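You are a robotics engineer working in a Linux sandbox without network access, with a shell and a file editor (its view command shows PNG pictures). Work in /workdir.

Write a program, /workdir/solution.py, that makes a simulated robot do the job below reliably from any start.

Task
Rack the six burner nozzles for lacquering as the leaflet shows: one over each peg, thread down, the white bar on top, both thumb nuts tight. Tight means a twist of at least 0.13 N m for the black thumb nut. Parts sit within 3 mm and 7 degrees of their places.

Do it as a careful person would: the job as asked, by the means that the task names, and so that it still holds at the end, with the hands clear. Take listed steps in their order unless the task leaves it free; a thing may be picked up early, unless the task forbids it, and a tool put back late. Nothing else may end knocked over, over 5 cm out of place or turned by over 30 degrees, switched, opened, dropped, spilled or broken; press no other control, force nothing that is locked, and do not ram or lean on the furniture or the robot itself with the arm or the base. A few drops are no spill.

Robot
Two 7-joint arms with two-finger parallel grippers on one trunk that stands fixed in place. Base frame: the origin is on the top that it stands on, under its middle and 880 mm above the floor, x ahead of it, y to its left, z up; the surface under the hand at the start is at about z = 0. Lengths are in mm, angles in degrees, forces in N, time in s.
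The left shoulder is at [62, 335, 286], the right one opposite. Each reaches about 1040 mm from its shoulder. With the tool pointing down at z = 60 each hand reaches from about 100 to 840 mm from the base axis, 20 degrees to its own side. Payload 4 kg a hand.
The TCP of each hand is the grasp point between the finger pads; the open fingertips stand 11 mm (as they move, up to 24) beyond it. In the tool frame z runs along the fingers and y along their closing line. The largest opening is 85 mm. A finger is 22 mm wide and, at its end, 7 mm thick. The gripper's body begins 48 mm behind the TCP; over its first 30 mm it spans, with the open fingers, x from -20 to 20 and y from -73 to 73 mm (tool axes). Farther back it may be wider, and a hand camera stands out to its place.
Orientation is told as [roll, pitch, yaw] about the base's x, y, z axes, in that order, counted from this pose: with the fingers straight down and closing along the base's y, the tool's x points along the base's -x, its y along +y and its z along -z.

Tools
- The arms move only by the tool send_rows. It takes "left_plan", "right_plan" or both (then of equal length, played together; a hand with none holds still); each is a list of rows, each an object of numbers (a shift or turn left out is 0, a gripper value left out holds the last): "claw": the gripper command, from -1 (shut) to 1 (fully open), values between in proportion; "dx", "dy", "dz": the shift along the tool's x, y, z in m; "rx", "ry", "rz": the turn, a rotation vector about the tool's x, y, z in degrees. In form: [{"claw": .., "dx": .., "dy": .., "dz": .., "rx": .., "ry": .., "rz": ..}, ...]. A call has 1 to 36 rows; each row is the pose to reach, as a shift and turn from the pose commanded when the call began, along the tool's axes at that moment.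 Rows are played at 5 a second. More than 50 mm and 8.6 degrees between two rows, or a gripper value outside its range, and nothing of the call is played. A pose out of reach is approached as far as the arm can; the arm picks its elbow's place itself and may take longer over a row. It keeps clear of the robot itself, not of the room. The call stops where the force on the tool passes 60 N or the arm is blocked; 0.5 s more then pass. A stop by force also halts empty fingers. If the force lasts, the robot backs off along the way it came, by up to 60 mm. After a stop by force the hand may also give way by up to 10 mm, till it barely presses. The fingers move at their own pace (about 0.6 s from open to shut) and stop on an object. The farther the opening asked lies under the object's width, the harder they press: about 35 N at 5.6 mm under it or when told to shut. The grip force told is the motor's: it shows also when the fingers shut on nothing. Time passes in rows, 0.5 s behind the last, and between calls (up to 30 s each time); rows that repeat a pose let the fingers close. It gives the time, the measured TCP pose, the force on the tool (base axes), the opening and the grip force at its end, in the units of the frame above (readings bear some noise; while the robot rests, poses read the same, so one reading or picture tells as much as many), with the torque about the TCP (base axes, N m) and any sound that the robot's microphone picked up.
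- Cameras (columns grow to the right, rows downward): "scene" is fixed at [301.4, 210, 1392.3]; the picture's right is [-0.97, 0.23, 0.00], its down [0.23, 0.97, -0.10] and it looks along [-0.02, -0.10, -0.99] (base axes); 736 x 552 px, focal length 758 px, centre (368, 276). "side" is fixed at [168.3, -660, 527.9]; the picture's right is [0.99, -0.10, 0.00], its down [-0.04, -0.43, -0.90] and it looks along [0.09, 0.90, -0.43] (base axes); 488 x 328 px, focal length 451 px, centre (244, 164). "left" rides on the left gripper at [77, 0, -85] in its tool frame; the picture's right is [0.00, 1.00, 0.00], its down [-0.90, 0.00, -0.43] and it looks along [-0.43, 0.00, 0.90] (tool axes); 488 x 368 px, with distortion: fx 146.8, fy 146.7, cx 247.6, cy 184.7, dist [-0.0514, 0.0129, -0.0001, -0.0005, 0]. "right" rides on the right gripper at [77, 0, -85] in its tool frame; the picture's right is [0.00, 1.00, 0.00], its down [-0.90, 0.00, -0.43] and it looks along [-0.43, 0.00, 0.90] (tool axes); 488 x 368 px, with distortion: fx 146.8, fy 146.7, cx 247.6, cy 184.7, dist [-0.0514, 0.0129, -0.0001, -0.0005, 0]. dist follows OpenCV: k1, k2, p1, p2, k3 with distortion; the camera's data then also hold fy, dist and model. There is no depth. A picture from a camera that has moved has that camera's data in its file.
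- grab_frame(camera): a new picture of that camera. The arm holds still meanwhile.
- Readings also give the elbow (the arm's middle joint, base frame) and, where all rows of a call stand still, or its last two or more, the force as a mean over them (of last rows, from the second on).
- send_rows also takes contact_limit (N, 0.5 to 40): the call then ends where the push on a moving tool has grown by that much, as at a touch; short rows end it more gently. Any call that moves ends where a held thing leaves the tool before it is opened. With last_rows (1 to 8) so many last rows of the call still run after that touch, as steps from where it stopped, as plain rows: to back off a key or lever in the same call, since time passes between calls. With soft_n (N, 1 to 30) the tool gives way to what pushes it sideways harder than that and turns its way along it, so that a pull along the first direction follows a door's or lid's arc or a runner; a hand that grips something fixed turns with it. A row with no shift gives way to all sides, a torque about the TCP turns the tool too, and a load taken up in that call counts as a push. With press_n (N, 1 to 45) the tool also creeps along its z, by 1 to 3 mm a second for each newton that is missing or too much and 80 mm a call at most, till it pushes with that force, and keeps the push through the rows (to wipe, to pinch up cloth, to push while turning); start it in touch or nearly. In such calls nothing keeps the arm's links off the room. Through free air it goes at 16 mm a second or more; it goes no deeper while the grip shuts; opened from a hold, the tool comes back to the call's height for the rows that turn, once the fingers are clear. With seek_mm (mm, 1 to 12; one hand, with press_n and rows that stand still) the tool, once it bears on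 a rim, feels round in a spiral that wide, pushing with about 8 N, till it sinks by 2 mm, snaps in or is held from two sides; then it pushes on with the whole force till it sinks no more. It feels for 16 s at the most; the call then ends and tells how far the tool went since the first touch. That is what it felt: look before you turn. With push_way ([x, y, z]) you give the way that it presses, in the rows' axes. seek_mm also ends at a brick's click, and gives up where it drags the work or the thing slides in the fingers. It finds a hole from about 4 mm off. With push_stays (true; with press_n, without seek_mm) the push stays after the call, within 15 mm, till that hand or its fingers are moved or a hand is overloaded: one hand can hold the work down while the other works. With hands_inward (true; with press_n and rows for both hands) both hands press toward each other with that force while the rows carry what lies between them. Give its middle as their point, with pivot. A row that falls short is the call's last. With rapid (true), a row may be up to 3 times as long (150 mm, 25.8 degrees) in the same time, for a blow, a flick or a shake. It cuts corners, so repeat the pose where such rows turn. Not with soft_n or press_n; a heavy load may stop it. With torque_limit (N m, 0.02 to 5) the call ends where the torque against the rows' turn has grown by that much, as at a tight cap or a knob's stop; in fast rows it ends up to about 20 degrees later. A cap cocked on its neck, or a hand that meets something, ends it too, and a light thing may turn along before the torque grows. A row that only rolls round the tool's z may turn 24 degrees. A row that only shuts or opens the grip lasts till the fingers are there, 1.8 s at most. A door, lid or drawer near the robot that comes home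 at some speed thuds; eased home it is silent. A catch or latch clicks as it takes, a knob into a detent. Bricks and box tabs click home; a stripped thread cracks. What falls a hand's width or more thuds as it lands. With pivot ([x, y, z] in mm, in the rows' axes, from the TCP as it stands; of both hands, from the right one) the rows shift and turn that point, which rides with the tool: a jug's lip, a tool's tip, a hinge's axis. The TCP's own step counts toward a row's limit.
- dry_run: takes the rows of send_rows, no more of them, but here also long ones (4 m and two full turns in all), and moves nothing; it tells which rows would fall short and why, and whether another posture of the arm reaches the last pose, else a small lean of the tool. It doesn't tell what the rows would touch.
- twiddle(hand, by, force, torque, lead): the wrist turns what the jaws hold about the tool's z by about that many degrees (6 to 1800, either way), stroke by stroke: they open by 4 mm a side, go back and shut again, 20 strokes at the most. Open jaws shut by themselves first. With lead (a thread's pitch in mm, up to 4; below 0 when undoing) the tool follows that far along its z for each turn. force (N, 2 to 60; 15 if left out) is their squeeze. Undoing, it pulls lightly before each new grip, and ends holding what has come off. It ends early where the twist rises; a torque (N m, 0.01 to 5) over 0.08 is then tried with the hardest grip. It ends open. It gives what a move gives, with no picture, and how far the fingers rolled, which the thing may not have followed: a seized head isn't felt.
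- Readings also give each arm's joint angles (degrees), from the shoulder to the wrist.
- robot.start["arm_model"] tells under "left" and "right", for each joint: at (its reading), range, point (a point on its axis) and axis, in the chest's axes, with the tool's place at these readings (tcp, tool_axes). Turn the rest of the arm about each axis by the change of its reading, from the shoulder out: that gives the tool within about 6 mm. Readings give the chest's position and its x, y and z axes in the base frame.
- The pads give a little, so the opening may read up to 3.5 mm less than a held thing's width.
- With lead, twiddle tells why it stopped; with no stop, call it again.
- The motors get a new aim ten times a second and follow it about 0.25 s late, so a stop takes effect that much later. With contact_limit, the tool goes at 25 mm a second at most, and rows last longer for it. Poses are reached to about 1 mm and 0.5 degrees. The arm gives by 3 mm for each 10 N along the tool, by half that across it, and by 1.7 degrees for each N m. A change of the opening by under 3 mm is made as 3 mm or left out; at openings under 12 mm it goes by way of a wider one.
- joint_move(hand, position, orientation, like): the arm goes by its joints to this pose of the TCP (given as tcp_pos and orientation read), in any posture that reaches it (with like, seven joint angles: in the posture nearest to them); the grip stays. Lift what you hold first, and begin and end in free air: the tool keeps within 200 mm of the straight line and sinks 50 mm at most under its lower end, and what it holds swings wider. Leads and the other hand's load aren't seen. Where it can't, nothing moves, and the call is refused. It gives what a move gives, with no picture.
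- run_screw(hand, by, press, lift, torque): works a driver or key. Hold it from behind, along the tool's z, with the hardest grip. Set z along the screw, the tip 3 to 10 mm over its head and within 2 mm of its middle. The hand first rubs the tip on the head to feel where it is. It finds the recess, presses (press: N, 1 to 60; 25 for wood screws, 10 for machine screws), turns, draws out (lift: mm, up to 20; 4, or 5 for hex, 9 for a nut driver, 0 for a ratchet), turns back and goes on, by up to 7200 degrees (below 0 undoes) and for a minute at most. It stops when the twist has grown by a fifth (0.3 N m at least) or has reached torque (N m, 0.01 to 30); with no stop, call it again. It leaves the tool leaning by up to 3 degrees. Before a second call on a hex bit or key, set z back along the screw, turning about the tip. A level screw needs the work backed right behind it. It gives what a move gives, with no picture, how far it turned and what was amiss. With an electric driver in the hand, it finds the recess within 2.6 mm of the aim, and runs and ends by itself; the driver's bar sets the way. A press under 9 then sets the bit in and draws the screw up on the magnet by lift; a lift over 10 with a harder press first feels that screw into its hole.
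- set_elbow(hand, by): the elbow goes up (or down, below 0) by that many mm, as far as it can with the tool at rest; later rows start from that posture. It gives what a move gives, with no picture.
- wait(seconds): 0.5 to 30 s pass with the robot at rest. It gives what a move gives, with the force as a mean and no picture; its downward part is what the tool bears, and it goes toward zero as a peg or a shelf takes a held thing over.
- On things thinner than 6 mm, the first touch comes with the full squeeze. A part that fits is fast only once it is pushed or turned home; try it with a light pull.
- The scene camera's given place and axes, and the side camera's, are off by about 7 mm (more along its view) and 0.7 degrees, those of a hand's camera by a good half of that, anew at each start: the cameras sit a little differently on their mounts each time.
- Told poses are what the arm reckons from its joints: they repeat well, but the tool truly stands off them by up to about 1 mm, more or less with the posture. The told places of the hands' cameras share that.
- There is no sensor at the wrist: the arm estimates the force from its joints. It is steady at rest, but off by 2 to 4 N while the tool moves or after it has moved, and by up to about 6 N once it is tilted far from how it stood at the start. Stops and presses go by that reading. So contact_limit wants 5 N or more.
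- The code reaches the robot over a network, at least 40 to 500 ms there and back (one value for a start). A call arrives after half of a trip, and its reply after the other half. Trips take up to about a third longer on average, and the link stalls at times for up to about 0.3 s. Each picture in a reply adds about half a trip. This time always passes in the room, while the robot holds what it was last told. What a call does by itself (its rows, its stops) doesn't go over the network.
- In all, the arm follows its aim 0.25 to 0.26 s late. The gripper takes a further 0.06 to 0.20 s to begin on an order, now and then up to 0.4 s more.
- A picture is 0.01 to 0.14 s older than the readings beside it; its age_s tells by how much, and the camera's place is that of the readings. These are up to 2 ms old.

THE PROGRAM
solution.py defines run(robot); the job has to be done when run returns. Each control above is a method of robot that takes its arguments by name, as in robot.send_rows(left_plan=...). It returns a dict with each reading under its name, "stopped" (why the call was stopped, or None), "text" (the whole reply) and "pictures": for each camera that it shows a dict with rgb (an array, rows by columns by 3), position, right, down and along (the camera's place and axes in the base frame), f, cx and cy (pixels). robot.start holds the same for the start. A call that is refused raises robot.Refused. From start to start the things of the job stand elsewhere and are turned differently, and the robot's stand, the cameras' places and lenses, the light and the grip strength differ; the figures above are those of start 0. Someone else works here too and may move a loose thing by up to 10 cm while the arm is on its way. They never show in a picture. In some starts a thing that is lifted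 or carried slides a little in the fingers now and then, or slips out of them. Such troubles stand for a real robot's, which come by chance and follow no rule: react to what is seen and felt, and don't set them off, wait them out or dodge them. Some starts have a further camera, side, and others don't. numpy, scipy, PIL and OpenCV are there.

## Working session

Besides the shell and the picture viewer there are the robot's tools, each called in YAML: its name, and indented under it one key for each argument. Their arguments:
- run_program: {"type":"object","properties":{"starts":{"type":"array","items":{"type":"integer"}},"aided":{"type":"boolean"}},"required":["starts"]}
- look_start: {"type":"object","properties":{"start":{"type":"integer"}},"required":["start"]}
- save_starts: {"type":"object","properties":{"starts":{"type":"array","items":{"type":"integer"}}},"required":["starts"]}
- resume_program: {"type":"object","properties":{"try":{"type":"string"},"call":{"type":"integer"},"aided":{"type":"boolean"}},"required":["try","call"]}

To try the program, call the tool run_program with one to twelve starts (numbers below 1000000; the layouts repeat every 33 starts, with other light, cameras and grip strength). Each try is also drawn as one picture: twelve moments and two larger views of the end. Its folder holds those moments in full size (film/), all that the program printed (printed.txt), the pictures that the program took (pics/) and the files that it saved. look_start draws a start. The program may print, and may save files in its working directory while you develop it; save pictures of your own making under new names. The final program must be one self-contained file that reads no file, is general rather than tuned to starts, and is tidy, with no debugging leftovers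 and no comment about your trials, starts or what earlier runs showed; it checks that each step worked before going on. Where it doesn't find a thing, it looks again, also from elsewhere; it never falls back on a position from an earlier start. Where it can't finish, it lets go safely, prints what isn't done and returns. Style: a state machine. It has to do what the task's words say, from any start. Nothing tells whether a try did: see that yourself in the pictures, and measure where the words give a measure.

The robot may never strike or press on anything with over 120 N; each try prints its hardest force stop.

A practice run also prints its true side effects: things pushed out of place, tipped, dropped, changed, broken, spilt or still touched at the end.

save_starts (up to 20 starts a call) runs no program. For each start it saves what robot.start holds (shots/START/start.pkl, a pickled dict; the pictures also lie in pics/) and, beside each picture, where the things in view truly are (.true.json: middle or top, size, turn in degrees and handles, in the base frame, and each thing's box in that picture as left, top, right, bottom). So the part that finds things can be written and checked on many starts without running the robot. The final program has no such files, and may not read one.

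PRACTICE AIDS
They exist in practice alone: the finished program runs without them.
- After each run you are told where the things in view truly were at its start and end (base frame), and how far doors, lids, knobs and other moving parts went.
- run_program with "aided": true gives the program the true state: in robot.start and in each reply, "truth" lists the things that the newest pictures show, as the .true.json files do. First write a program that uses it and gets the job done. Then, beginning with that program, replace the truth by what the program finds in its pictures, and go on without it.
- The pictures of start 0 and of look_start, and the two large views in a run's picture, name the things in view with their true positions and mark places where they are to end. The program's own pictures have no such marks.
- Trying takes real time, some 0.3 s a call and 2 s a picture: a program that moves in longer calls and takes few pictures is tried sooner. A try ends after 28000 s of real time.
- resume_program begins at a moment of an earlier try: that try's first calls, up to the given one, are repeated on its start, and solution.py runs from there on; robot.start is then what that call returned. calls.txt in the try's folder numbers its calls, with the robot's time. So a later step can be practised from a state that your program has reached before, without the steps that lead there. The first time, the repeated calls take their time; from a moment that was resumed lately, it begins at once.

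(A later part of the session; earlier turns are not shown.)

```bash
cd /workdir && cat src/a_geometry.py src/c_hand.py src/z_dev.py
```

```text
"""Rack six burner nozzles, lay the keeper bar on them and tighten both thumb nuts.

Lengths are in mm and angles in degrees, in the base frame. A tool pose is
[x, y, z, yaw, lean about x, lean about y]; a frame on the bench is [x, y, yaw].
"""
import collections
import functools
import itertools

import cv2
import numpy as np
from scipy import ndimage, optimize
from scipy.spatial.transform import Rotation

# The parts.
PLATE_SIZE, PLATE_TOP = (178.0, 60.0), 10.0
PEGS, PEG_TOP = (55.0, 33.0, 11.0, -11.0, -33.0, -55.0), 28.0
STUDS, STUD_TOP = (78.0, -78.0), 66.0
NOZZLE_WIDTH, NOZZLE_HEIGHT, NOZZLE_BORE = 16.0, 34.0, 5.3
BAR_SIZE, BAR_THICKNESS, BAR_HOLE = (176.0, 20.0), 8.0, 3.5
BAR_TOP_ON_BOARD, BAR_TOP_ON_RACK = 27.0, 52.5
BOARD_SIZE, BOARD_TOP = (180.0, 100.0), 9.0
NUT_WIDTH, NUT_HEIGHT, NUT_BORE, NUT_PITCH = 22.0, 16.0, 2.7, 1.0
NUT_HUB_WIDTH, NUT_HUB_HEIGHT = 12.0, 6.0
NOZZLE_TOP_ON_RACK, NUT_TOP_AT_FIRST = 44.5, 74.5
BAR_RESTS = ((-55.0, -25.0), (55.0, -25.0))
# A fallen part is turned over by its tumble angle. A nut that leans on its hub or lies on its side settles upright from it.
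Part = collections.namedtuple("Part", "name length width tumble")
NOZZLE = Part("nozzle", NOZZLE_HEIGHT, NOZZLE_WIDTH, 90.0)
NUT = Part("nut", NUT_HEIGHT, NUT_WIDTH, 72.0)
BAR = Part("bar", *BAR_SIZE, None)

# The hand.
CAMERA = (77.0, 0.0, -85.0)
LAST_FREE_ROW = 196
TRAVEL_HEIGHT, CLEAR_HEIGHT = 125.0, 220.0
FINGER_TIP, FINGER_CORNER = (0.0, 0.0, 24.0), (-11.0, 0.0, 24.0)
# Corners of the hand in its tool frame: camera, knuckles, the box opposite the camera and the wrist.
HAND_OUTLINE = np.array([(x, side * y, z) for side in (-1, 1) for x, y, z in (
    (97, 0, -80), (97, 22, -80), (97, 22, -125), (60, 42, -80), (20, 64, -48), (-20, 64, -48), (-40, 35, -85),
    (-53, 20, -85), (-53, 0, -85), (-53, 20, -125), (-35, 35, -180), (-35, 35, -240), (-35, 35, -300))], float)
# Where the top of each part lies in the tool frame while it is held, and where along the rack its plate is taken.
NOZZLE_GRIP, BAR_GRIP, NUT_GRIP, NUT_TURNING_GRIP = (0, 0, 10.0), (0, 0, 15.0), (0, 0, 15.0), (0, 0, 14.0)
PLATE_GRIP = 45.0
NUT_TILT = 36.0

# The arms.
RIGHT_SHOULDER, LEFT_SHOULDER = (60.0, -330.0), (60.0, 330.0)
UPRIGHT_REACH, SHOULDER_GAP = 716.0, 124.0
ELBOW_UP = [50.0, 15.0, 0.0, 100.0, 0.0, 30.0, 45.0]

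# The work.
SURVEY_STATIONS = ((50, -85), (50, -190), (50, -295), (-70, -295), (-70, -190), (-70, -85), (-190, -85), (-190, -190),
                   (-190, -295))
FREE_TURN = 2100.0
SEATING_TWIST, FINAL_TWIST = 0.18, 0.27
MOST_SETBACKS = 20


# ---------------------------------------------------------------- geometry

def heading(yaw):
    return np.array([np.cos(np.radians(yaw)), np.sin(np.radians(yaw))])


def wrap(angle, period=360.0):
    return (angle + period / 2) % period - period / 2


def from_frame(frame, points):
    """Points (2-D or 3-D) given in a frame on the bench, in the base frame."""
    out = np.array(points, float)
    out[..., :2] = out[..., :2] @ np.array([heading(frame[2]), heading(frame[2] + 90)]) + frame[:2]
    return out


def to_frame(frame, points):
    out = np.array(points, float)
    out[..., :2] = (out[..., :2] - frame[:2]) @ np.array([heading(frame[2]), heading(frame[2] + 90)]).T
    return out


def pose(xy, z, yaw, lean=(0.0, 0.0)):
    return np.array([xy[0], xy[1], z, yaw, lean[0], lean[1]], float)


def at_height(tool, z):
    return pose(tool, z, tool[3], tool[4:])


def lean_toward(direction, angle):
    """The lean that takes the wrist toward this compass direction."""
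    return angle * heading(direction + 90)


def tool_axes(tool):
    turn = Rotation.from_rotvec([tool[4], tool[5], 0], degrees=True) * Rotation.from_euler("z", tool[3], degrees=True)
    return turn.as_matrix() @ np.diag([-1.0, 1.0, -1.0])


def from_tool(tool, points):
    return np.asarray(points, float) @ tool_axes(tool).T + tool[:3]


def to_tool(tool, points):
    return (np.asarray(points, float) - tool[:3]) @ tool_axes(tool)


def tool_for(place, yaw, tilt, held=(0.0, 0.0, 0.0)):
    """The pose that brings a point of the tool frame to a place. The tilt leans the wrist away from the camera."""
    tool = pose(place, place[2], yaw, lean_toward(yaw, tilt))
    tool[:3] = from_tool(tool, -np.asarray(held))
    return tool


def tips_on(frame, z, tilt):
    """The pose with the fingertips in the middle of a frame and their lower corner at height z."""
    return tool_for([*frame[:2], z - FINGER_CORNER[0] * heading(tilt)[1]], frame[2], tilt, FINGER_TIP)


def camera_over(xy, z, yaw, tilt=0.0):
    """The pose with the TCP at height z and the hand camera right above xy."""
    return at_height(tool_for([xy[0], xy[1], 0], yaw, tilt, CAMERA), z)


def count_near(xy, places):
    return sum(np.linalg.norm(xy - place) < 5 for place in places)


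def box_distance(points, centre, half_size):
    """How far 2-D points lie outside a box; below 0 inside it."""
    outside = np.abs(points - centre) - half_size
    return np.linalg.norm(np.maximum(outside, 0), axis=-1) + np.minimum(outside.max(axis=-1), 0)


def grid(frame, half_size, step, z):
    """Points of a level grid round a frame: columns run along its x, rows along its y."""
    x, y = (step * np.arange(-round(half / step), round(half / step) + 1) for half in half_size)
    return from_frame(frame, np.dstack([*np.meshgrid(x, y), np.full((len(y), len(x)), z)]))


# ------------------------------------------------------------------ motion

class Setback(Exception):
    """A step didn't work, and the job has to take stock."""


class Hand:
    """One arm. Rows count from the pose last commanded, so that pose is kept as aim."""

    def __init__(self, robot, side):
        self.robot, self.side = robot, side
        self.reply = robot.wait(seconds=0.5)
        self.mount = np.zeros(6)
        self.aim = np.zeros(6)
        self.trust_reading()

    def reading(self, name):
        return np.array(self.reply[f"{self.side}_{name}"], float)

    @property
    def width(self):
        return float(self.reading("gripper_width"))

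    @property
    def measured(self):
        turn = Rotation.from_euler("xyz", self.reading("orientation"), degrees=True)
        up = turn.apply([0, 0, 1])
        lean = lean_toward(np.degrees(np.arctan2(up[1], up[0])), np.degrees(np.arctan2(np.hypot(*up[:2]), up[2])))
        yaw = (Rotation.from_rotvec([*lean, 0], degrees=True).inv() * turn).as_rotvec(degrees=True)[2]
        return np.array([*self.reading("tcp_pos"), self.aim[3] + wrap(yaw - self.aim[3]), *lean])

    def trust_reading(self):
        self.aim, self.variance, self.turns = self.measured, 0.3, 1

    def correct_aim(self, origin):
        """Let the arm settle, and average the scatter of single landings out of the aim."""
        if np.linalg.norm(self.measured - self.aim) > 2.5:
            self.reply = self.robot.wait(seconds=0.5)
            note("settle", self.measured - self.aim)
        error, moved = self.measured - self.aim, self.aim - origin
        if np.linalg.norm(moved[:3]) > 1.5:
            self.variance += (0.0015 * np.linalg.norm(moved[:3])) ** 2
            gain = self.variance / (self.variance + 0.14)
            self.aim[:3] += gain * error[:3]
            self.variance *= 1 - gain
        if np.linalg.norm(moved[3:]) > 1:
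            self.turns = min(self.turns + 1, 8)
            self.aim[3:] += error[3:] / self.turns

    def spread(self, path, step, turn):
        """Poses from the aim along a path, at most a step and a turn apart."""
        poses, last = [], self.aim
        for goal in path:
            change = goal - last
            count = int(np.ceil(max(np.linalg.norm(change[:3]) / step, np.linalg.norm(change[3:]) / turn, 1)))
            poses += [last + change * (i + 1) / count for i in range(count)]
            last = goal
        return poses

    def rows(self, poses, width=None):
        axes, rows, last = tool_axes(self.aim), [], np.zeros(3)
        for tool in poses:
            turn = Rotation.from_matrix(axes.T @ tool_axes(tool)).as_rotvec(degrees=True)
            if np.linalg.norm(turn - last) > 180:
                turn *= 1 - 360 / np.linalg.norm(turn)
            values = [*to_tool(self.aim, tool[:3]) / 1000, *turn] + ([] if width is None else [width / 42.5 - 1])
            rows.append(dict(zip(("dx", "dy", "dz", "rx", "ry", "rz", "claw"), map(float, values))))
            last = turn
        return {f"{self.side}_plan": rows}

    def reaches(self, *path):
        try:
            return "every row is in reach" in self.robot.dry_run(**self.rows(self.spread(path, 100, 30)))["text"]
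        except self.robot.Refused:
            return False

    def move(self, *path, width=None, step=40.0, turn=8.0, touching=False, **options):
        """Go along a path; returns why the robot stopped short, or None."""
        poses = self.spread(path, step, turn)
        for first in range(0, len(poses), 36):
            origin, part = self.aim, poses[first:first + 36]
            self.reply = self.robot.send_rows(**self.rows(part, width), **options)
            self.aim = part[-1].copy()
            if self.reply["stopped"]:
                self.aim = origin
                fine = np.array([origin] + self.spread(part, 0.1, 0.2))
                gaps = fine - self.measured
                gaps[:, 3] = wrap(gaps[:, 3])
                self.aim = fine[np.linalg.norm(gaps, axis=1).argmin()]
            astray = "out of reach" in self.reply["text"] or np.linalg.norm(self.measured - self.aim) > 10
            if astray or "press_n" in options:
                self.trust_reading()
            elif not (touching or self.reply["stopped"]):
                self.correct_aim(origin)
            if self.reply["stopped"] or (astray and "press_n" not in options):
                return self.reply["stopped"] or "a pose was out of reach"
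        return None

    def go(self, *path, **options):
        """Move through free air."""
        stop = self.move(*path, **options)
        if stop:
            raise Setback(stop)

    @property
    def flipped(self):
        """Whether the wrist is bent to its other side, where the arm soon meets the ends of its joints."""
        return self.reading("joint angles")[5] < -25 and np.linalg.norm(self.aim[4:]) < 15

    def restore_posture(self, xy):
        """Bend the wrist back, high above xy and with the hand nearly in line with the forearm, and return to this pose."""
        here, away = self.aim, xy[:2] - RIGHT_SHOULDER
        aloft = pose(xy, 390, -90, lean_toward(np.degrees(np.arctan2(away[1], away[0])), -42))
        self.move(at_height(here, 290))
        self.move(pose(aloft, aloft[2], here[3], aloft[4:]))
        if self.aim[2] > 330:
            angles = Rotation.from_matrix(tool_axes(aloft) * [-1, 1, -1]).as_euler("xyz", degrees=True)
            self.reply = self.robot.joint_move(hand=self.side, position=aloft[:3].tolist(), orientation=angles.tolist(), like=ELBOW_UP)
            self.aim = aloft
            self.trust_reading()
            note("posture", self.reading("joint angles"), self.reply["stopped"])
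        self.go(at_height(here, 290), here)

    def grip(self, width):
        self.move(self.aim, width=width)
        return self.width

    def lower(self, z, step=4.0, limit=8.0):
        """Go down gently, to this height or to the first touch; returns why it stopped short, or None."""
        return self.move(at_height(self.aim, z), step=step, touching=True, contact_limit=limit)

    @property
    def laden(self):
        return self.reading("grasp_force") > 5 and self.width > 5

    def touch_down(self, z):
        """Go down until the fingers, or what they hold, touch what is expected at about this height."""
        self.go(at_height(self.aim, min(self.aim[2], z + 82)))
        if not self.lower(z + 12, 5):
            self.lower(z - 5, 1.5, 6)

    def feel_in(self, radius):
        """Press straight down and feel round for the fit."""
        self.move(self.aim, self.aim, self.aim, press_n=8, seek_mm=radius, push_way=(-tool_axes(self.aim)[2]).tolist())

    def rise(self, z=TRAVEL_HEIGHT, step=25.0):
        if self.aim[2] < z - 1:
            self.go(at_height(self.aim, z), step=step)

    def screw(self, angle, twist):
        """One stroke on a nut: (how far it went, whether it reached the twist)."""
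        self.reply = self.robot.twiddle(hand=self.side, by=float(angle), force=15, torque=twist, lead=NUT_PITCH)
        self.aim[3] -= self.reply["fingers rolled"]
        self.trust_reading()
        stop = self.reply["stopped"]
        if stop and "twist" not in stop:
            raise Setback(stop)
        return self.reply["fingers rolled"], bool(stop)

    def look(self):
        return View(self.robot.grab_frame(camera=self.side)["pictures"][self.side], self.measured, self.mount)


import pickle as _pickle, time as _time, traceback as _tb, random as _random
_LOG = []
_DROPS = {}
_STOP = None
_FUSE = [None]
#CONFIG
def note(tag, *values):
    _LOG.append(dict(call='note', tag=tag, values=_pickle.loads(_pickle.dumps(values))))
    if _DROPS.get(tag) and _DROPS[tag].pop(0): _FUSE[0] = _random.randint(1, 14)
    if tag == _STOP: raise SystemExit
class _Proxy:
    def __init__(s, robot): s._r = robot; s.start = robot.start; s.Refused = robot.Refused
    def __getattr__(s, name):
        def raw(**kw):
            r = getattr(s._r, name)(**kw); e = {k: v for k, v in r.items() if k != 'pictures'}
            e['pictures'] = {c: dict(p, rgb=cv2.imencode('.png', p['rgb'])[1]) for c, p in (r.get('pictures') or {}).items()}
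            _LOG.append(dict(e, call=name, kw=kw)); return r
        def call(**kw):
            if name == 'send_rows' and _FUSE[0] is not None and 'right_plan' in kw:
                plan = kw['right_plan']
                if _FUSE[0] < len(plan):
                    k, _FUSE[0] = _FUSE[0], None
                    raw(right_plan=plan[:k] + [dict(r, claw=-0.2) for r in (plan[k:] + plan[-1:] * 2)[:3]])
                    note('DROP')
                    return dict(raw(right_plan=[dict(claw=-1.0)]), stopped='the held thing left the tool (injected)')
                _FUSE[0] -= len(plan)
            return raw(**kw)
        return call
_run = run
def run(robot):
    try: _run(_Proxy(robot))
    except SystemExit: pass
    except Exception: print(_tb.format_exc()[-700:])
    finally: _pickle.dump(_LOG, open('log.pkl', 'wb'))
```

```bash
cd /workdir && cat src/b_vision.py
```

```text
# ------------------------------------------------------------------ vision

class View:
    """A picture of a hand camera. The mount is that camera's shift and turn off its told place."""

    def __init__(self, picture, tool, mount):
        self.tool = tool
        colour = picture["rgb"].astype(np.float32)
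        self.grey = colour.mean(axis=2)
        self.log = np.log(colour + 15)
        self.told_position = np.array(picture["position"], float)
        left, _, right = np.linalg.svd(np.column_stack([picture["right"], picture["down"], picture["along"]]))
        self.told_axes = left @ right
        self.focal = np.array([picture["f"], picture.get("fy", picture["f"])], float)
        self.centre = np.array([picture["cx"], picture["cy"]]) - 0.5
        self.distortion = np.array(picture.get("dist", np.zeros(5)), float)
        self.remount(mount)

    def remount(self, mount):
        self.position = self.told_position + self.told_axes @ mount[:3]
        self.axes = self.told_axes @ Rotation.from_rotvec(mount[3:], degrees=True).as_matrix()

    @property
    def lightness(self):
        return self.log.mean(axis=2)

    @property
    def blueness(self):
        return self.log[..., 2] - self.log[..., 0]

    def slope(self):
        return np.hypot(*np.gradient(cv2.GaussianBlur(self.lightness, (0, 0), 1.3)))

    def tone(self):
        """The log colour over that of the mat, which is the smoothest thing in the picture."""
        log = cv2.GaussianBlur(self.log, (0, 0), 0.8)
        rough = cv2.dilate(self.slope, np.ones((9, 9)))[:LAST_FREE_ROW]
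        return log - np.median(log[np.nonzero(rough <= np.percentile(rough, 25))], axis=0)

    def not_mat(self):
        mask = np.max([ramp(self.tone[..., 0] - self.tone[..., 1], 0.04, 0.12), ramp(self.tone.mean(axis=2), 0.3, 0.55),
                       ramp(self.slope, 0.05, 0.13)], axis=0)
        return cv2.morphologyEx(mask, cv2.MORPH_CLOSE, cv2.getStructuringElement(cv2.MORPH_ELLIPSE, (7, 7)))

    def likeness(self, part):
        """How well each pixel fits the part's colour: the bar is white, a nut black and a nozzle anything but white."""
        light, warm = self.tone.mean(axis=2), self.tone[..., 0] - self.tone[..., 2]
        if part is BAR:
            return ramp(light, 0.35, 0.6)
        if part is NUT:
            return self.not_mat * ramp(light, 0.7, 0.45) * ramp(warm, 0.25, 0.1)
        return self.not_mat * (1 - ramp(light, 0.35, 0.6) * ramp(warm, 0.2, 0.05))

    def project(self, points):
        local = (np.asarray(points, float) - self.position) @ self.axes
        x, y = (np.clip(local[..., i] / np.maximum(local[..., 2], 1e-3), -4, 4) for i in (0, 1))
        k1, k2, p1, p2, k3 = self.distortion
        r = x * x + y * y
        gain = 1 + r * (k1 + r * (k2 + r * k3))
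        bent = [x * gain + 2 * p1 * x * y + p2 * (r + 2 * x * x), y * gain + p1 * (r + 2 * y * y) + 2 * p2 * x * y]
        return np.stack(bent, axis=-1) * self.focal + self.centre

    def slant(self, points):
        """Tangent of the angle off the vertical under which the points are seen."""
        offset = np.asarray(points) - self.position
        return np.hypot(offset[..., 0], offset[..., 1]) / np.maximum(-offset[..., 2], 1)

    def sample(self, points, image, between_fingers=False):
        """The image at a 2-D array of points, and which of them are in sight."""
        u, v = np.moveaxis(self.project(points).astype(np.float32), -1, 0)
        last_row = image.shape[0] - 2 if between_fingers else LAST_FREE_ROW
        seen = (u > 1) & (u < image.shape[1] - 2) & (v > 1) & (v < last_row)
        return cv2.remap(image, u, v, cv2.INTER_LINEAR, borderMode=cv2.BORDER_REPLICATE), seen


def ramp(values, zero, one):
    return np.clip((values - zero) / (one - zero), 0, 1)


def peaks(score, least, spacing):
    """Indices of the local maxima of a map, best first."""
    found = np.argwhere((score > least) & (score == ndimage.maximum_filter(score, spacing)))
    return sorted(map(tuple, found), key=lambda index: -score[index])


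def search_rectangle(view, image, size, z):
    """The level rectangle of this size that stands out best from its surroundings: (score, frame)."""
    step, best = 2.0, (-1.0, None)
    radius = 1.3 * (view.position[2] - z)
    plan, seen = view.sample(grid([*view.position[:2], 0], (radius, radius), step, z), image)
    seen = ndimage.minimum_filter(seen, 5).astype(np.float32)
    middle = len(plan) // 2
    half = [round(side / step / 2) for side in size]
    for yaw in np.arange(-90.0, 90.0, 2.5):
        turn = cv2.getRotationMatrix2D((middle, middle), yaw, 1)
        turned, valid = (cv2.warpAffine(layer, turn, plan.shape) for layer in (plan, seen))
        sides = []
        for axis, reach, window in ((0, half[1], (2 * half[0] - 3, 1)), (1, half[0], (1, 2 * half[1] - 3))):
            rise = np.clip((np.roll(turned, -2, axis) - np.roll(turned, 2, axis)) / 0.4, -1, 1) * valid
            rise = cv2.blur(rise, window)
            sides += [np.roll(rise, reach, axis), -np.roll(rise, -reach, axis)]
        score = (np.min(sides, axis=0) + np.mean(sides, axis=0)) / 2
        if score.max() > best[0]:
            row, column = np.unravel_index(cv2.blur(score, (3, 3)).argmax(), score.shape)
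            centre = from_frame([*view.position[:2], yaw], step * np.array([column - middle, row - middle]))
            best = (float(score.max()), np.array([*centre, yaw]))
    return best


def strongest_rise(profiles, offsets, smoothing):
    """For each row of samples, the offset at which it rises most steeply and that slope."""
    slope = ndimage.gaussian_filter1d(profiles, smoothing, axis=1, order=1, mode="nearest") / (offsets[1] - offsets[0])
    top, height = slope.argmax(axis=1), slope.max(axis=1)
    weight = np.maximum(slope - 0.5 * height[:, None], 0)
    run = np.cumsum(weight == 0, axis=1)
    weight = weight * (run == run[np.arange(len(run)), top][:, None]) + 1e-9
    return weight @ offsets / weight.sum(axis=1), height


def robust_solve(matrix, values, scale, damping):
    """Damped least squares that discounts outliers: (solution, residuals)."""
    weight = np.ones(len(values))
    for _ in range(8):
        weighted = matrix * weight[:, None]
        solution = np.linalg.solve(weighted.T @ matrix + np.diag(damping), weighted.T @ values)
        residuals = values - matrix @ solution
        weight = 1 / (1 + (residuals / scale) ** 2)
    return solution, residuals


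def fit_rectangle(view, frame, size, z, reaches=(6, 3, 2.5), ridge=0.0):
    """Fit the outline of a light rectangle: (frame, share of it that was found, its excess in size).

    The middle of both short sides is left out over a half width of ridge.
    """
    along = np.linspace(4 - size[0] / 2, size[0] / 2 - 4, 30)
    across = np.linspace(ridge + 1, size[1] / 2 - 4, 5)
    rim = [(x, s * size[1] / 2, z, 0, s, 0) for s in (-1, 1) for x in along]
    rim += [(s * size[0] / 2, t * y, z, s, 0, 0) for s in (-1, 1) for t in (-1, 1) for y in across]
    points, normals = np.hsplit(np.array(rim), 2)
    lever = np.radians(points[:, 0] * normals[:, 1] - points[:, 1] * normals[:, 0])
    matrix = np.column_stack([normals[:, :2], lever, np.ones(len(points))])
    frame = np.array(frame, float)
    for reach in reaches:
        offsets = np.arange(-reach - 1, reach + 1.01, 0.2)
        profiles, seen = view.sample(from_frame(frame, points[:, None] + offsets[:, None] * normals[:, None]), view.grey)
        shift, slope = strongest_rise(-profiles, offsets, 3)
        seen = seen.all(axis=1)
        use = seen & (slope > 5)
        if use.sum() < 20:
            return frame, 0.0, 0.0
        change, residuals = robust_solve(matrix[use], shift[use], reach / 10, [0.01] * 4)
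        frame = np.array([*from_frame(frame, change[:2]), frame[2] + change[2]])
    ends = normals[:, 0] != 0
    use[use] = np.abs(residuals) < np.where(ends[use], 1.5, 0.6)
    return frame, np.sqrt(np.prod([use[side].sum() / max(seen[side].sum(), 1) for side in (ends, ~ends)])), change[3]


def fit_circle(view, centre, radius, reach=2.5, image=None):
    """Fit a level circle that is darker inside than outside: (centre, radius, scatter)."""
    centre = np.array(centre, float)
    spokes = np.column_stack([heading(np.arange(0, 360, 15)).T, np.zeros(24)])
    radii = np.arange(max(radius - reach - 1, 0), radius + reach, 0.1)
    matrix = np.column_stack([spokes[:, :2], np.ones(24)])
    for _ in range(4):
        profiles, _ = view.sample(centre + radii[:, None] * spokes[:, None], view.grey if image is None else image, True)
        found, _ = strongest_rise(profiles, radii, 5)
        change, residuals = robust_solve(matrix, found, 0.3, [1e-6] * 3)
        centre[:2] += change[:2]
    return centre, change[2], np.median(np.abs(residuals))


def band_mean(plan, step, inner, outer):
    """The mean of a plan between two radii round each of its points."""
    span = round(outer / step) + 1
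    radius = np.hypot(*np.mgrid[-span:span + 1, -span:span + 1]) * step
    kernel = 1.0 * ((radius >= inner) & (radius <= outer))
    return cv2.filter2D(plan, -1, kernel / kernel.sum())


def ring_contrast(plan, step, inner, outer):
    """By how much a ring of radius outer is lighter, on its darker half, than the band inner within it."""
    span = round((outer + 2) / step)
    y, x = np.mgrid[-span:span + 1, -span:span + 1] * step
    radius, angle = np.hypot(x, y), np.arctan2(y, x)
    kernels = [np.exp(4 * np.cos(angle - k * np.pi / 4) - (radius - outer) ** 2) for k in range(8)]
    sectors = [cv2.filter2D(plan, -1, kernel / kernel.sum()) for kernel in kernels]
    return np.log((np.sort(sectors, axis=0)[:4].mean(axis=0) + 10) / (band_mean(plan, step, *inner) + 10))


def bore_score(view, points, step, between_fingers=False):
    """How much each point of a grid looks like a nozzle's dark bore in its thin, bright rim, and where it is in sight."""
    plan, seen = view.sample(points, view.grey, between_fingers)
    seen = ndimage.minimum_filter(seen, round(15 / step))
    score = ring_contrast(plan, step, (0, 3.7), 6.6)
    if not between_fingers:
        thin = np.log((band_mean(plan, step, 6.0, 7.6) + 10) / (band_mean(plan, step, 8.4, 10.0) + 10))
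        score *= np.clip(1 + 4 * thin, 0, 1)
    return score * seen, seen


def locate_bore(view, near, radius):
    """The nozzle bore that shows best within a radius of a point, at the point's height: (centre, score)."""
    points = grid([near[0], near[1], 0], (radius + 10, radius + 10), 0.5, near[2])
    score, _ = bore_score(view, points, 0.5, True)
    score[np.linalg.norm(points - near, axis=2) > radius] = -1
    best = np.unravel_index(score.argmax(), score.shape)
    centre, _, scatter = fit_circle(view, points[best], NOZZLE_BORE)
    sharp = scatter < 0.4 and np.linalg.norm(centre - points[best]) < 2
    return centre if sharp else points[best], float(score[best])


def calibrate(views):
    """The camera mount under which the bores seen from different places and yaws coincide, or None."""
    owners, rays = [], []
    for index, view in enumerate(views):
        points = grid([*view.position[:2], 0], (200, 200), 1.0, NOZZLE_HEIGHT)
        score = bore_score(view, points, 1.0)[0] * (view.slant(points) < 1.1)
        for peak in peaks(score, 0.6, 13)[:8]:
            centre, radius, scatter = fit_circle(view, points[peak], NOZZLE_BORE)
            if scatter < 0.3 and abs(radius - NOZZLE_BORE) < 1.2:
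                owners.append(index)
                rays.append((centre - view.position) @ view.axes)
    if len(rays) < 10:
        return None
    owners, rays = np.array(owners), np.array(rays)
    axes = np.array([views[index].told_axes for index in owners])
    positions = np.array([views[index].told_position for index in owners])
    first, second = np.nonzero(owners[:, None] < owners)

    def gaps(trial):
        origin = positions + axes @ trial[:3]
        way = np.einsum("nij,nj->ni", axes, Rotation.from_rotvec(trial[3:], degrees=True).apply(rays))
        spots = origin[:, :2] + way[:, :2] * (NOZZLE_HEIGHT - origin[:, 2:]) / way[:, 2:]
        return spots[first] - spots[second]

    def refined(trial):
        for gate in (6.0, 3.0, 1.5):
            same = np.linalg.norm(gaps(trial), axis=1) < gate
            trial = optimize.least_squares(lambda x: np.r_[gaps(x)[same].ravel(), x[:3] / 20, x[3:] / 2], trial,
                                           loss="cauchy", f_scale=gate / 5).x
        return trial

    def agreement(trial, scale):
        return np.exp(-np.sum(gaps(trial) ** 2, axis=1) / scale ** 2).sum()

    trials = [np.r_[shift, 0, 0, 0] for shift in itertools.product(np.arange(-18.0, 19, 3), repeat=3)]
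    trials = sorted(trials, key=lambda trial: -agreement(trial, 4.0))[:6]
    mount = max(map(refined, trials), key=lambda trial: agreement(trial, 1.0))
    note("agreement", len(rays), agreement(mount, 1.0), agreement(mount, 8.0))
    return mount if agreement(mount, 1.0) > max(12, 0.5 * agreement(mount, 8.0)) else None


def find_bores(views, frame, half_size):
    """Places where the views agree on a bore at a standing nozzle's height, best first: [(xy, score)]."""
    points = grid(frame, half_size, 1.0, NOZZLE_HEIGHT)
    total, weights = 0.0, 0.4
    for view in views:
        score, seen = bore_score(view, points, 1.0)
        weight = seen * np.exp(-(view.slant(points) / 0.8) ** 2)
        total, weights = total + weight * score, weights + weight
    score = total / weights
    return [(points[peak][:2], float(score[peak])) for peak in peaks(score, 0.45, 15)]


class Clutter:
    """What stands high enough on the mat to be in the fingers' way, carved out of several views."""

    def __init__(self, views):
        self.views = views

    def obstacles(self, xy, radius=60, heights=(15, 21), step=1.5):
        """Points round xy that no view shows to be free at these heights."""
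        solid = True
        for z in heights:
            points, belief = grid([xy[0], xy[1], 0], (radius, radius), step, z), 1.0
            for view in self.views:
                taken, seen = view.sample(points, view.not_mat)
                belief = belief * np.where(seen & (view.slant(points) < 1.1), 0.25 + 0.75 * taken, 1)
            solid = solid & (belief > 0.3)
        return points[solid][:, :2]


def newness(pairs, points, part, vacated=0.0):
    """How much each point of a grid shows the part's colour where the first view of each pair shows something else.

    Where vacated is 1 the colour alone counts.
    """
    total, weights = 0.0, 0.05
    for old, new in pairs:
        (was, seen), (now, still_seen) = old.sample(points, old.tone), new.sample(points, new.tone)
        seen &= still_seen
        if seen.any():
            now = now - np.median((now - was)[seen], axis=0)
            change = np.maximum(now - cv2.dilate(was, None), cv2.erode(was, None) - now).max(axis=2)
            alike = old.sample(points, old.likeness(part))[0]
            found = new.sample(points, new.likeness(part))[0] * np.maximum(ramp(change, 0.04, 0.2) * (1 - alike / 3), vacated)
            weight = seen * np.exp(-(new.slant(points) / 0.8) ** 2)
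            total, weights = total + weight * found, weights + weight
    return total / weights


def find_patch(plan, step, part, allowed):
    """Where the outline of a lying part best covers a patch of a plan: (score, index of its middle, turn from the plan's x)."""
    size = (part.length, part.width)
    offsets, best = grid([0, 0, 0], [max(size) / 2 + 12] * 2, step, 0)[..., :2], (-1.0, (0, 0), 0)
    for yaw in range(0, 180, 4):
        gap = box_distance(to_frame([0, 0, yaw], offsets), 0, np.divide(size, 2))
        inside, border = ramp(gap, 2, -2), ramp(gap, 0, 3) * ramp(gap, 8, 5)
        score = cv2.filter2D(plan, -1, inside / inside.sum() - 0.7 * border / border.sum()) * allowed
        best = max(best, (float(score.max()), np.unravel_index(score.argmax(), score.shape), yaw))
    return best


def locate_fallen_nozzle(view, near, radius):
    """A nozzle alone on the mat within a radius of a point: (score, frame, contrast between its ends).

    The frame's x points away from the darker end, which is the thread.
    """
    points = grid([*near[:2], 0], (radius + 20, radius + 20), 1.0, NOZZLE_WIDTH / 2)
    plan, seen = view.sample(points, view.not_mat)
    plan = cv2.morphologyEx(plan * seen, cv2.MORPH_CLOSE, cv2.getStructuringElement(cv2.MORPH_ELLIPSE, (15, 15)))
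    score, index, yaw = find_patch(plan, 1.0, NOZZLE, np.linalg.norm(points[..., :2] - near[:2], axis=2) < radius)
    frame = np.r_[points[index][:2], yaw]
    plan = view.sample(grid(frame, (16, 5), 1.0, 12), view.lightness)[0]
    contrast = plan[:, -3:].mean() - plan[:, :3].mean()
    return score, frame + [0, 0, 180 * (contrast < 0)], abs(contrast)


def edge_directions(image, faint):
    """The sharp edges of an image, as the cosine and sine of twice their direction; slopes below faint fade out."""
    dy, dx = np.gradient(cv2.GaussianBlur(image, (0, 0), 1) - cv2.GaussianBlur(image, (0, 0), 5))
    return np.array([dx * dx - dy * dy, 2 * dx * dy]) / (dx * dx + dy * dy + faint ** 2)


def sketch_nut(tilt, yaw):
    """A nut seen from above, at two pixels a mm, whose top is tilted toward this yaw."""
    def ring(radius, height):
        points = radius * heading(np.arange(0, 360, 15)).T * [heading(tilt)[0], 1] + [height * heading(tilt)[1], 0]
        return np.int32(16 * (32 + 2 * from_frame([0, 0, yaw], points)))

    image, top = np.zeros((65, 65), np.float32), NUT_HEIGHT / 2
    hub = [ring(NUT_HUB_WIDTH / 2, height) for height in (-top, NUT_HUB_HEIGHT - top)]
    head = [ring(NUT_WIDTH / 2, height) for height in (NUT_HUB_HEIGHT - top, top)]
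    cv2.fillConvexPoly(image, cv2.convexHull(np.vstack(hub)), 1, shift=4)
    cv2.fillConvexPoly(image, cv2.convexHull(np.vstack(head)), 2, shift=4)
    cv2.polylines(image, np.stack(head, axis=1)[6:19], False, 1.6, shift=4)
    cv2.fillConvexPoly(image, head[1] if tilt <= 90 else hub[0], 1, shift=4)
    return cv2.fillConvexPoly(image, ring(NUT_BORE, top), -1, shift=4)


def locate_fallen_nut(view, near, radius):
    """A nut in any position of rest within a radius of a point: (score, frame with its x toward the top, tilt)."""
    points = grid([*near[:2], 0], (radius + 16, radius + 16), 0.5, 12)
    edges = edge_directions(view.sample(points, view.lightness)[0], 0.02)
    allowed, found = np.linalg.norm(points[..., :2] - near[:2], axis=2) < radius, []
    for tilt, yaw in [(0, 0), (180, 0), *itertools.product((55, 90), range(0, 360, 6))]:
        model = edge_directions(sketch_nut(tilt, yaw), 0.15)
        score = sum(cv2.filter2D(edges[i], -1, model[i]) for i in (0, 1)) / np.linalg.norm(model) * allowed
        found.append((score.max(), *points[np.unravel_index(score.argmax(), score.shape)][:2], yaw, tilt))
    score, x, y, yaw, tilt = max(found)
    return score, np.array([x, y, yaw]), tilt


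def nut_score(view, points, step, between_fingers=False):
    """How much each point of a grid looks like the black bore in a nut's even, dark top, and where it is in sight."""
    plan, seen = view.sample(points, view.grey, between_fingers)
    seen = ndimage.minimum_filter(seen, round(15 / step))
    return np.minimum(ring_contrast(plan, step, (0, 1.8), 5.0), ring_contrast(plan, step, (0, 1.8), 8.0)) * seen, seen


def locate_nut(view, near, radius):
    """The nut's bore that shows best within a radius of a point, at the point's height: (centre, score)."""
    points = grid([near[0], near[1], 0], (radius + 12, radius + 12), 0.5, near[2])
    score, _ = nut_score(view, points, 0.5, True)
    score[np.linalg.norm(points - near, axis=2) > radius] = -1
    best = np.unravel_index(score.argmax(), score.shape)
    centre, _, scatter = fit_circle(view, points[best], NUT_BORE)
    sharp = scatter < 0.5 and np.linalg.norm(centre - points[best]) < 1.5
    return centre if sharp else points[best], float(score[best])


def find_nuts(view, points, step):
    """The tops of the nuts that lie flat at the height of a grid of points, best first."""
    score, _ = nut_score(view, points, step)
    note("nuts", [np.r_[points[peak][:2], score[peak]] for peak in peaks(score, 0.6, round(40 / step))])
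    return [points[peak] for peak in peaks(score, 1.25, round(40 / step))]


def shows_nozzle(view, rack, x):
    """Whether a brown nozzle, rather than a pale peg or the white bar, shows against the plate at x."""
    peg = [(x + along, across, 35) for along in (-2, 0, 2) for across in range(-6, 7)]
    plate = [(along, across, PLATE_TOP) for along in range(-60, 61, 10) for across in (-22, 22)]
    blue = [np.median(view.sample(from_frame(rack, [points]), view.log)[0][..., 2]) for points in (plate, peg)]
    note("shade", blue[0] - blue[1])
    return blue[0] - blue[1] > 0.44
```

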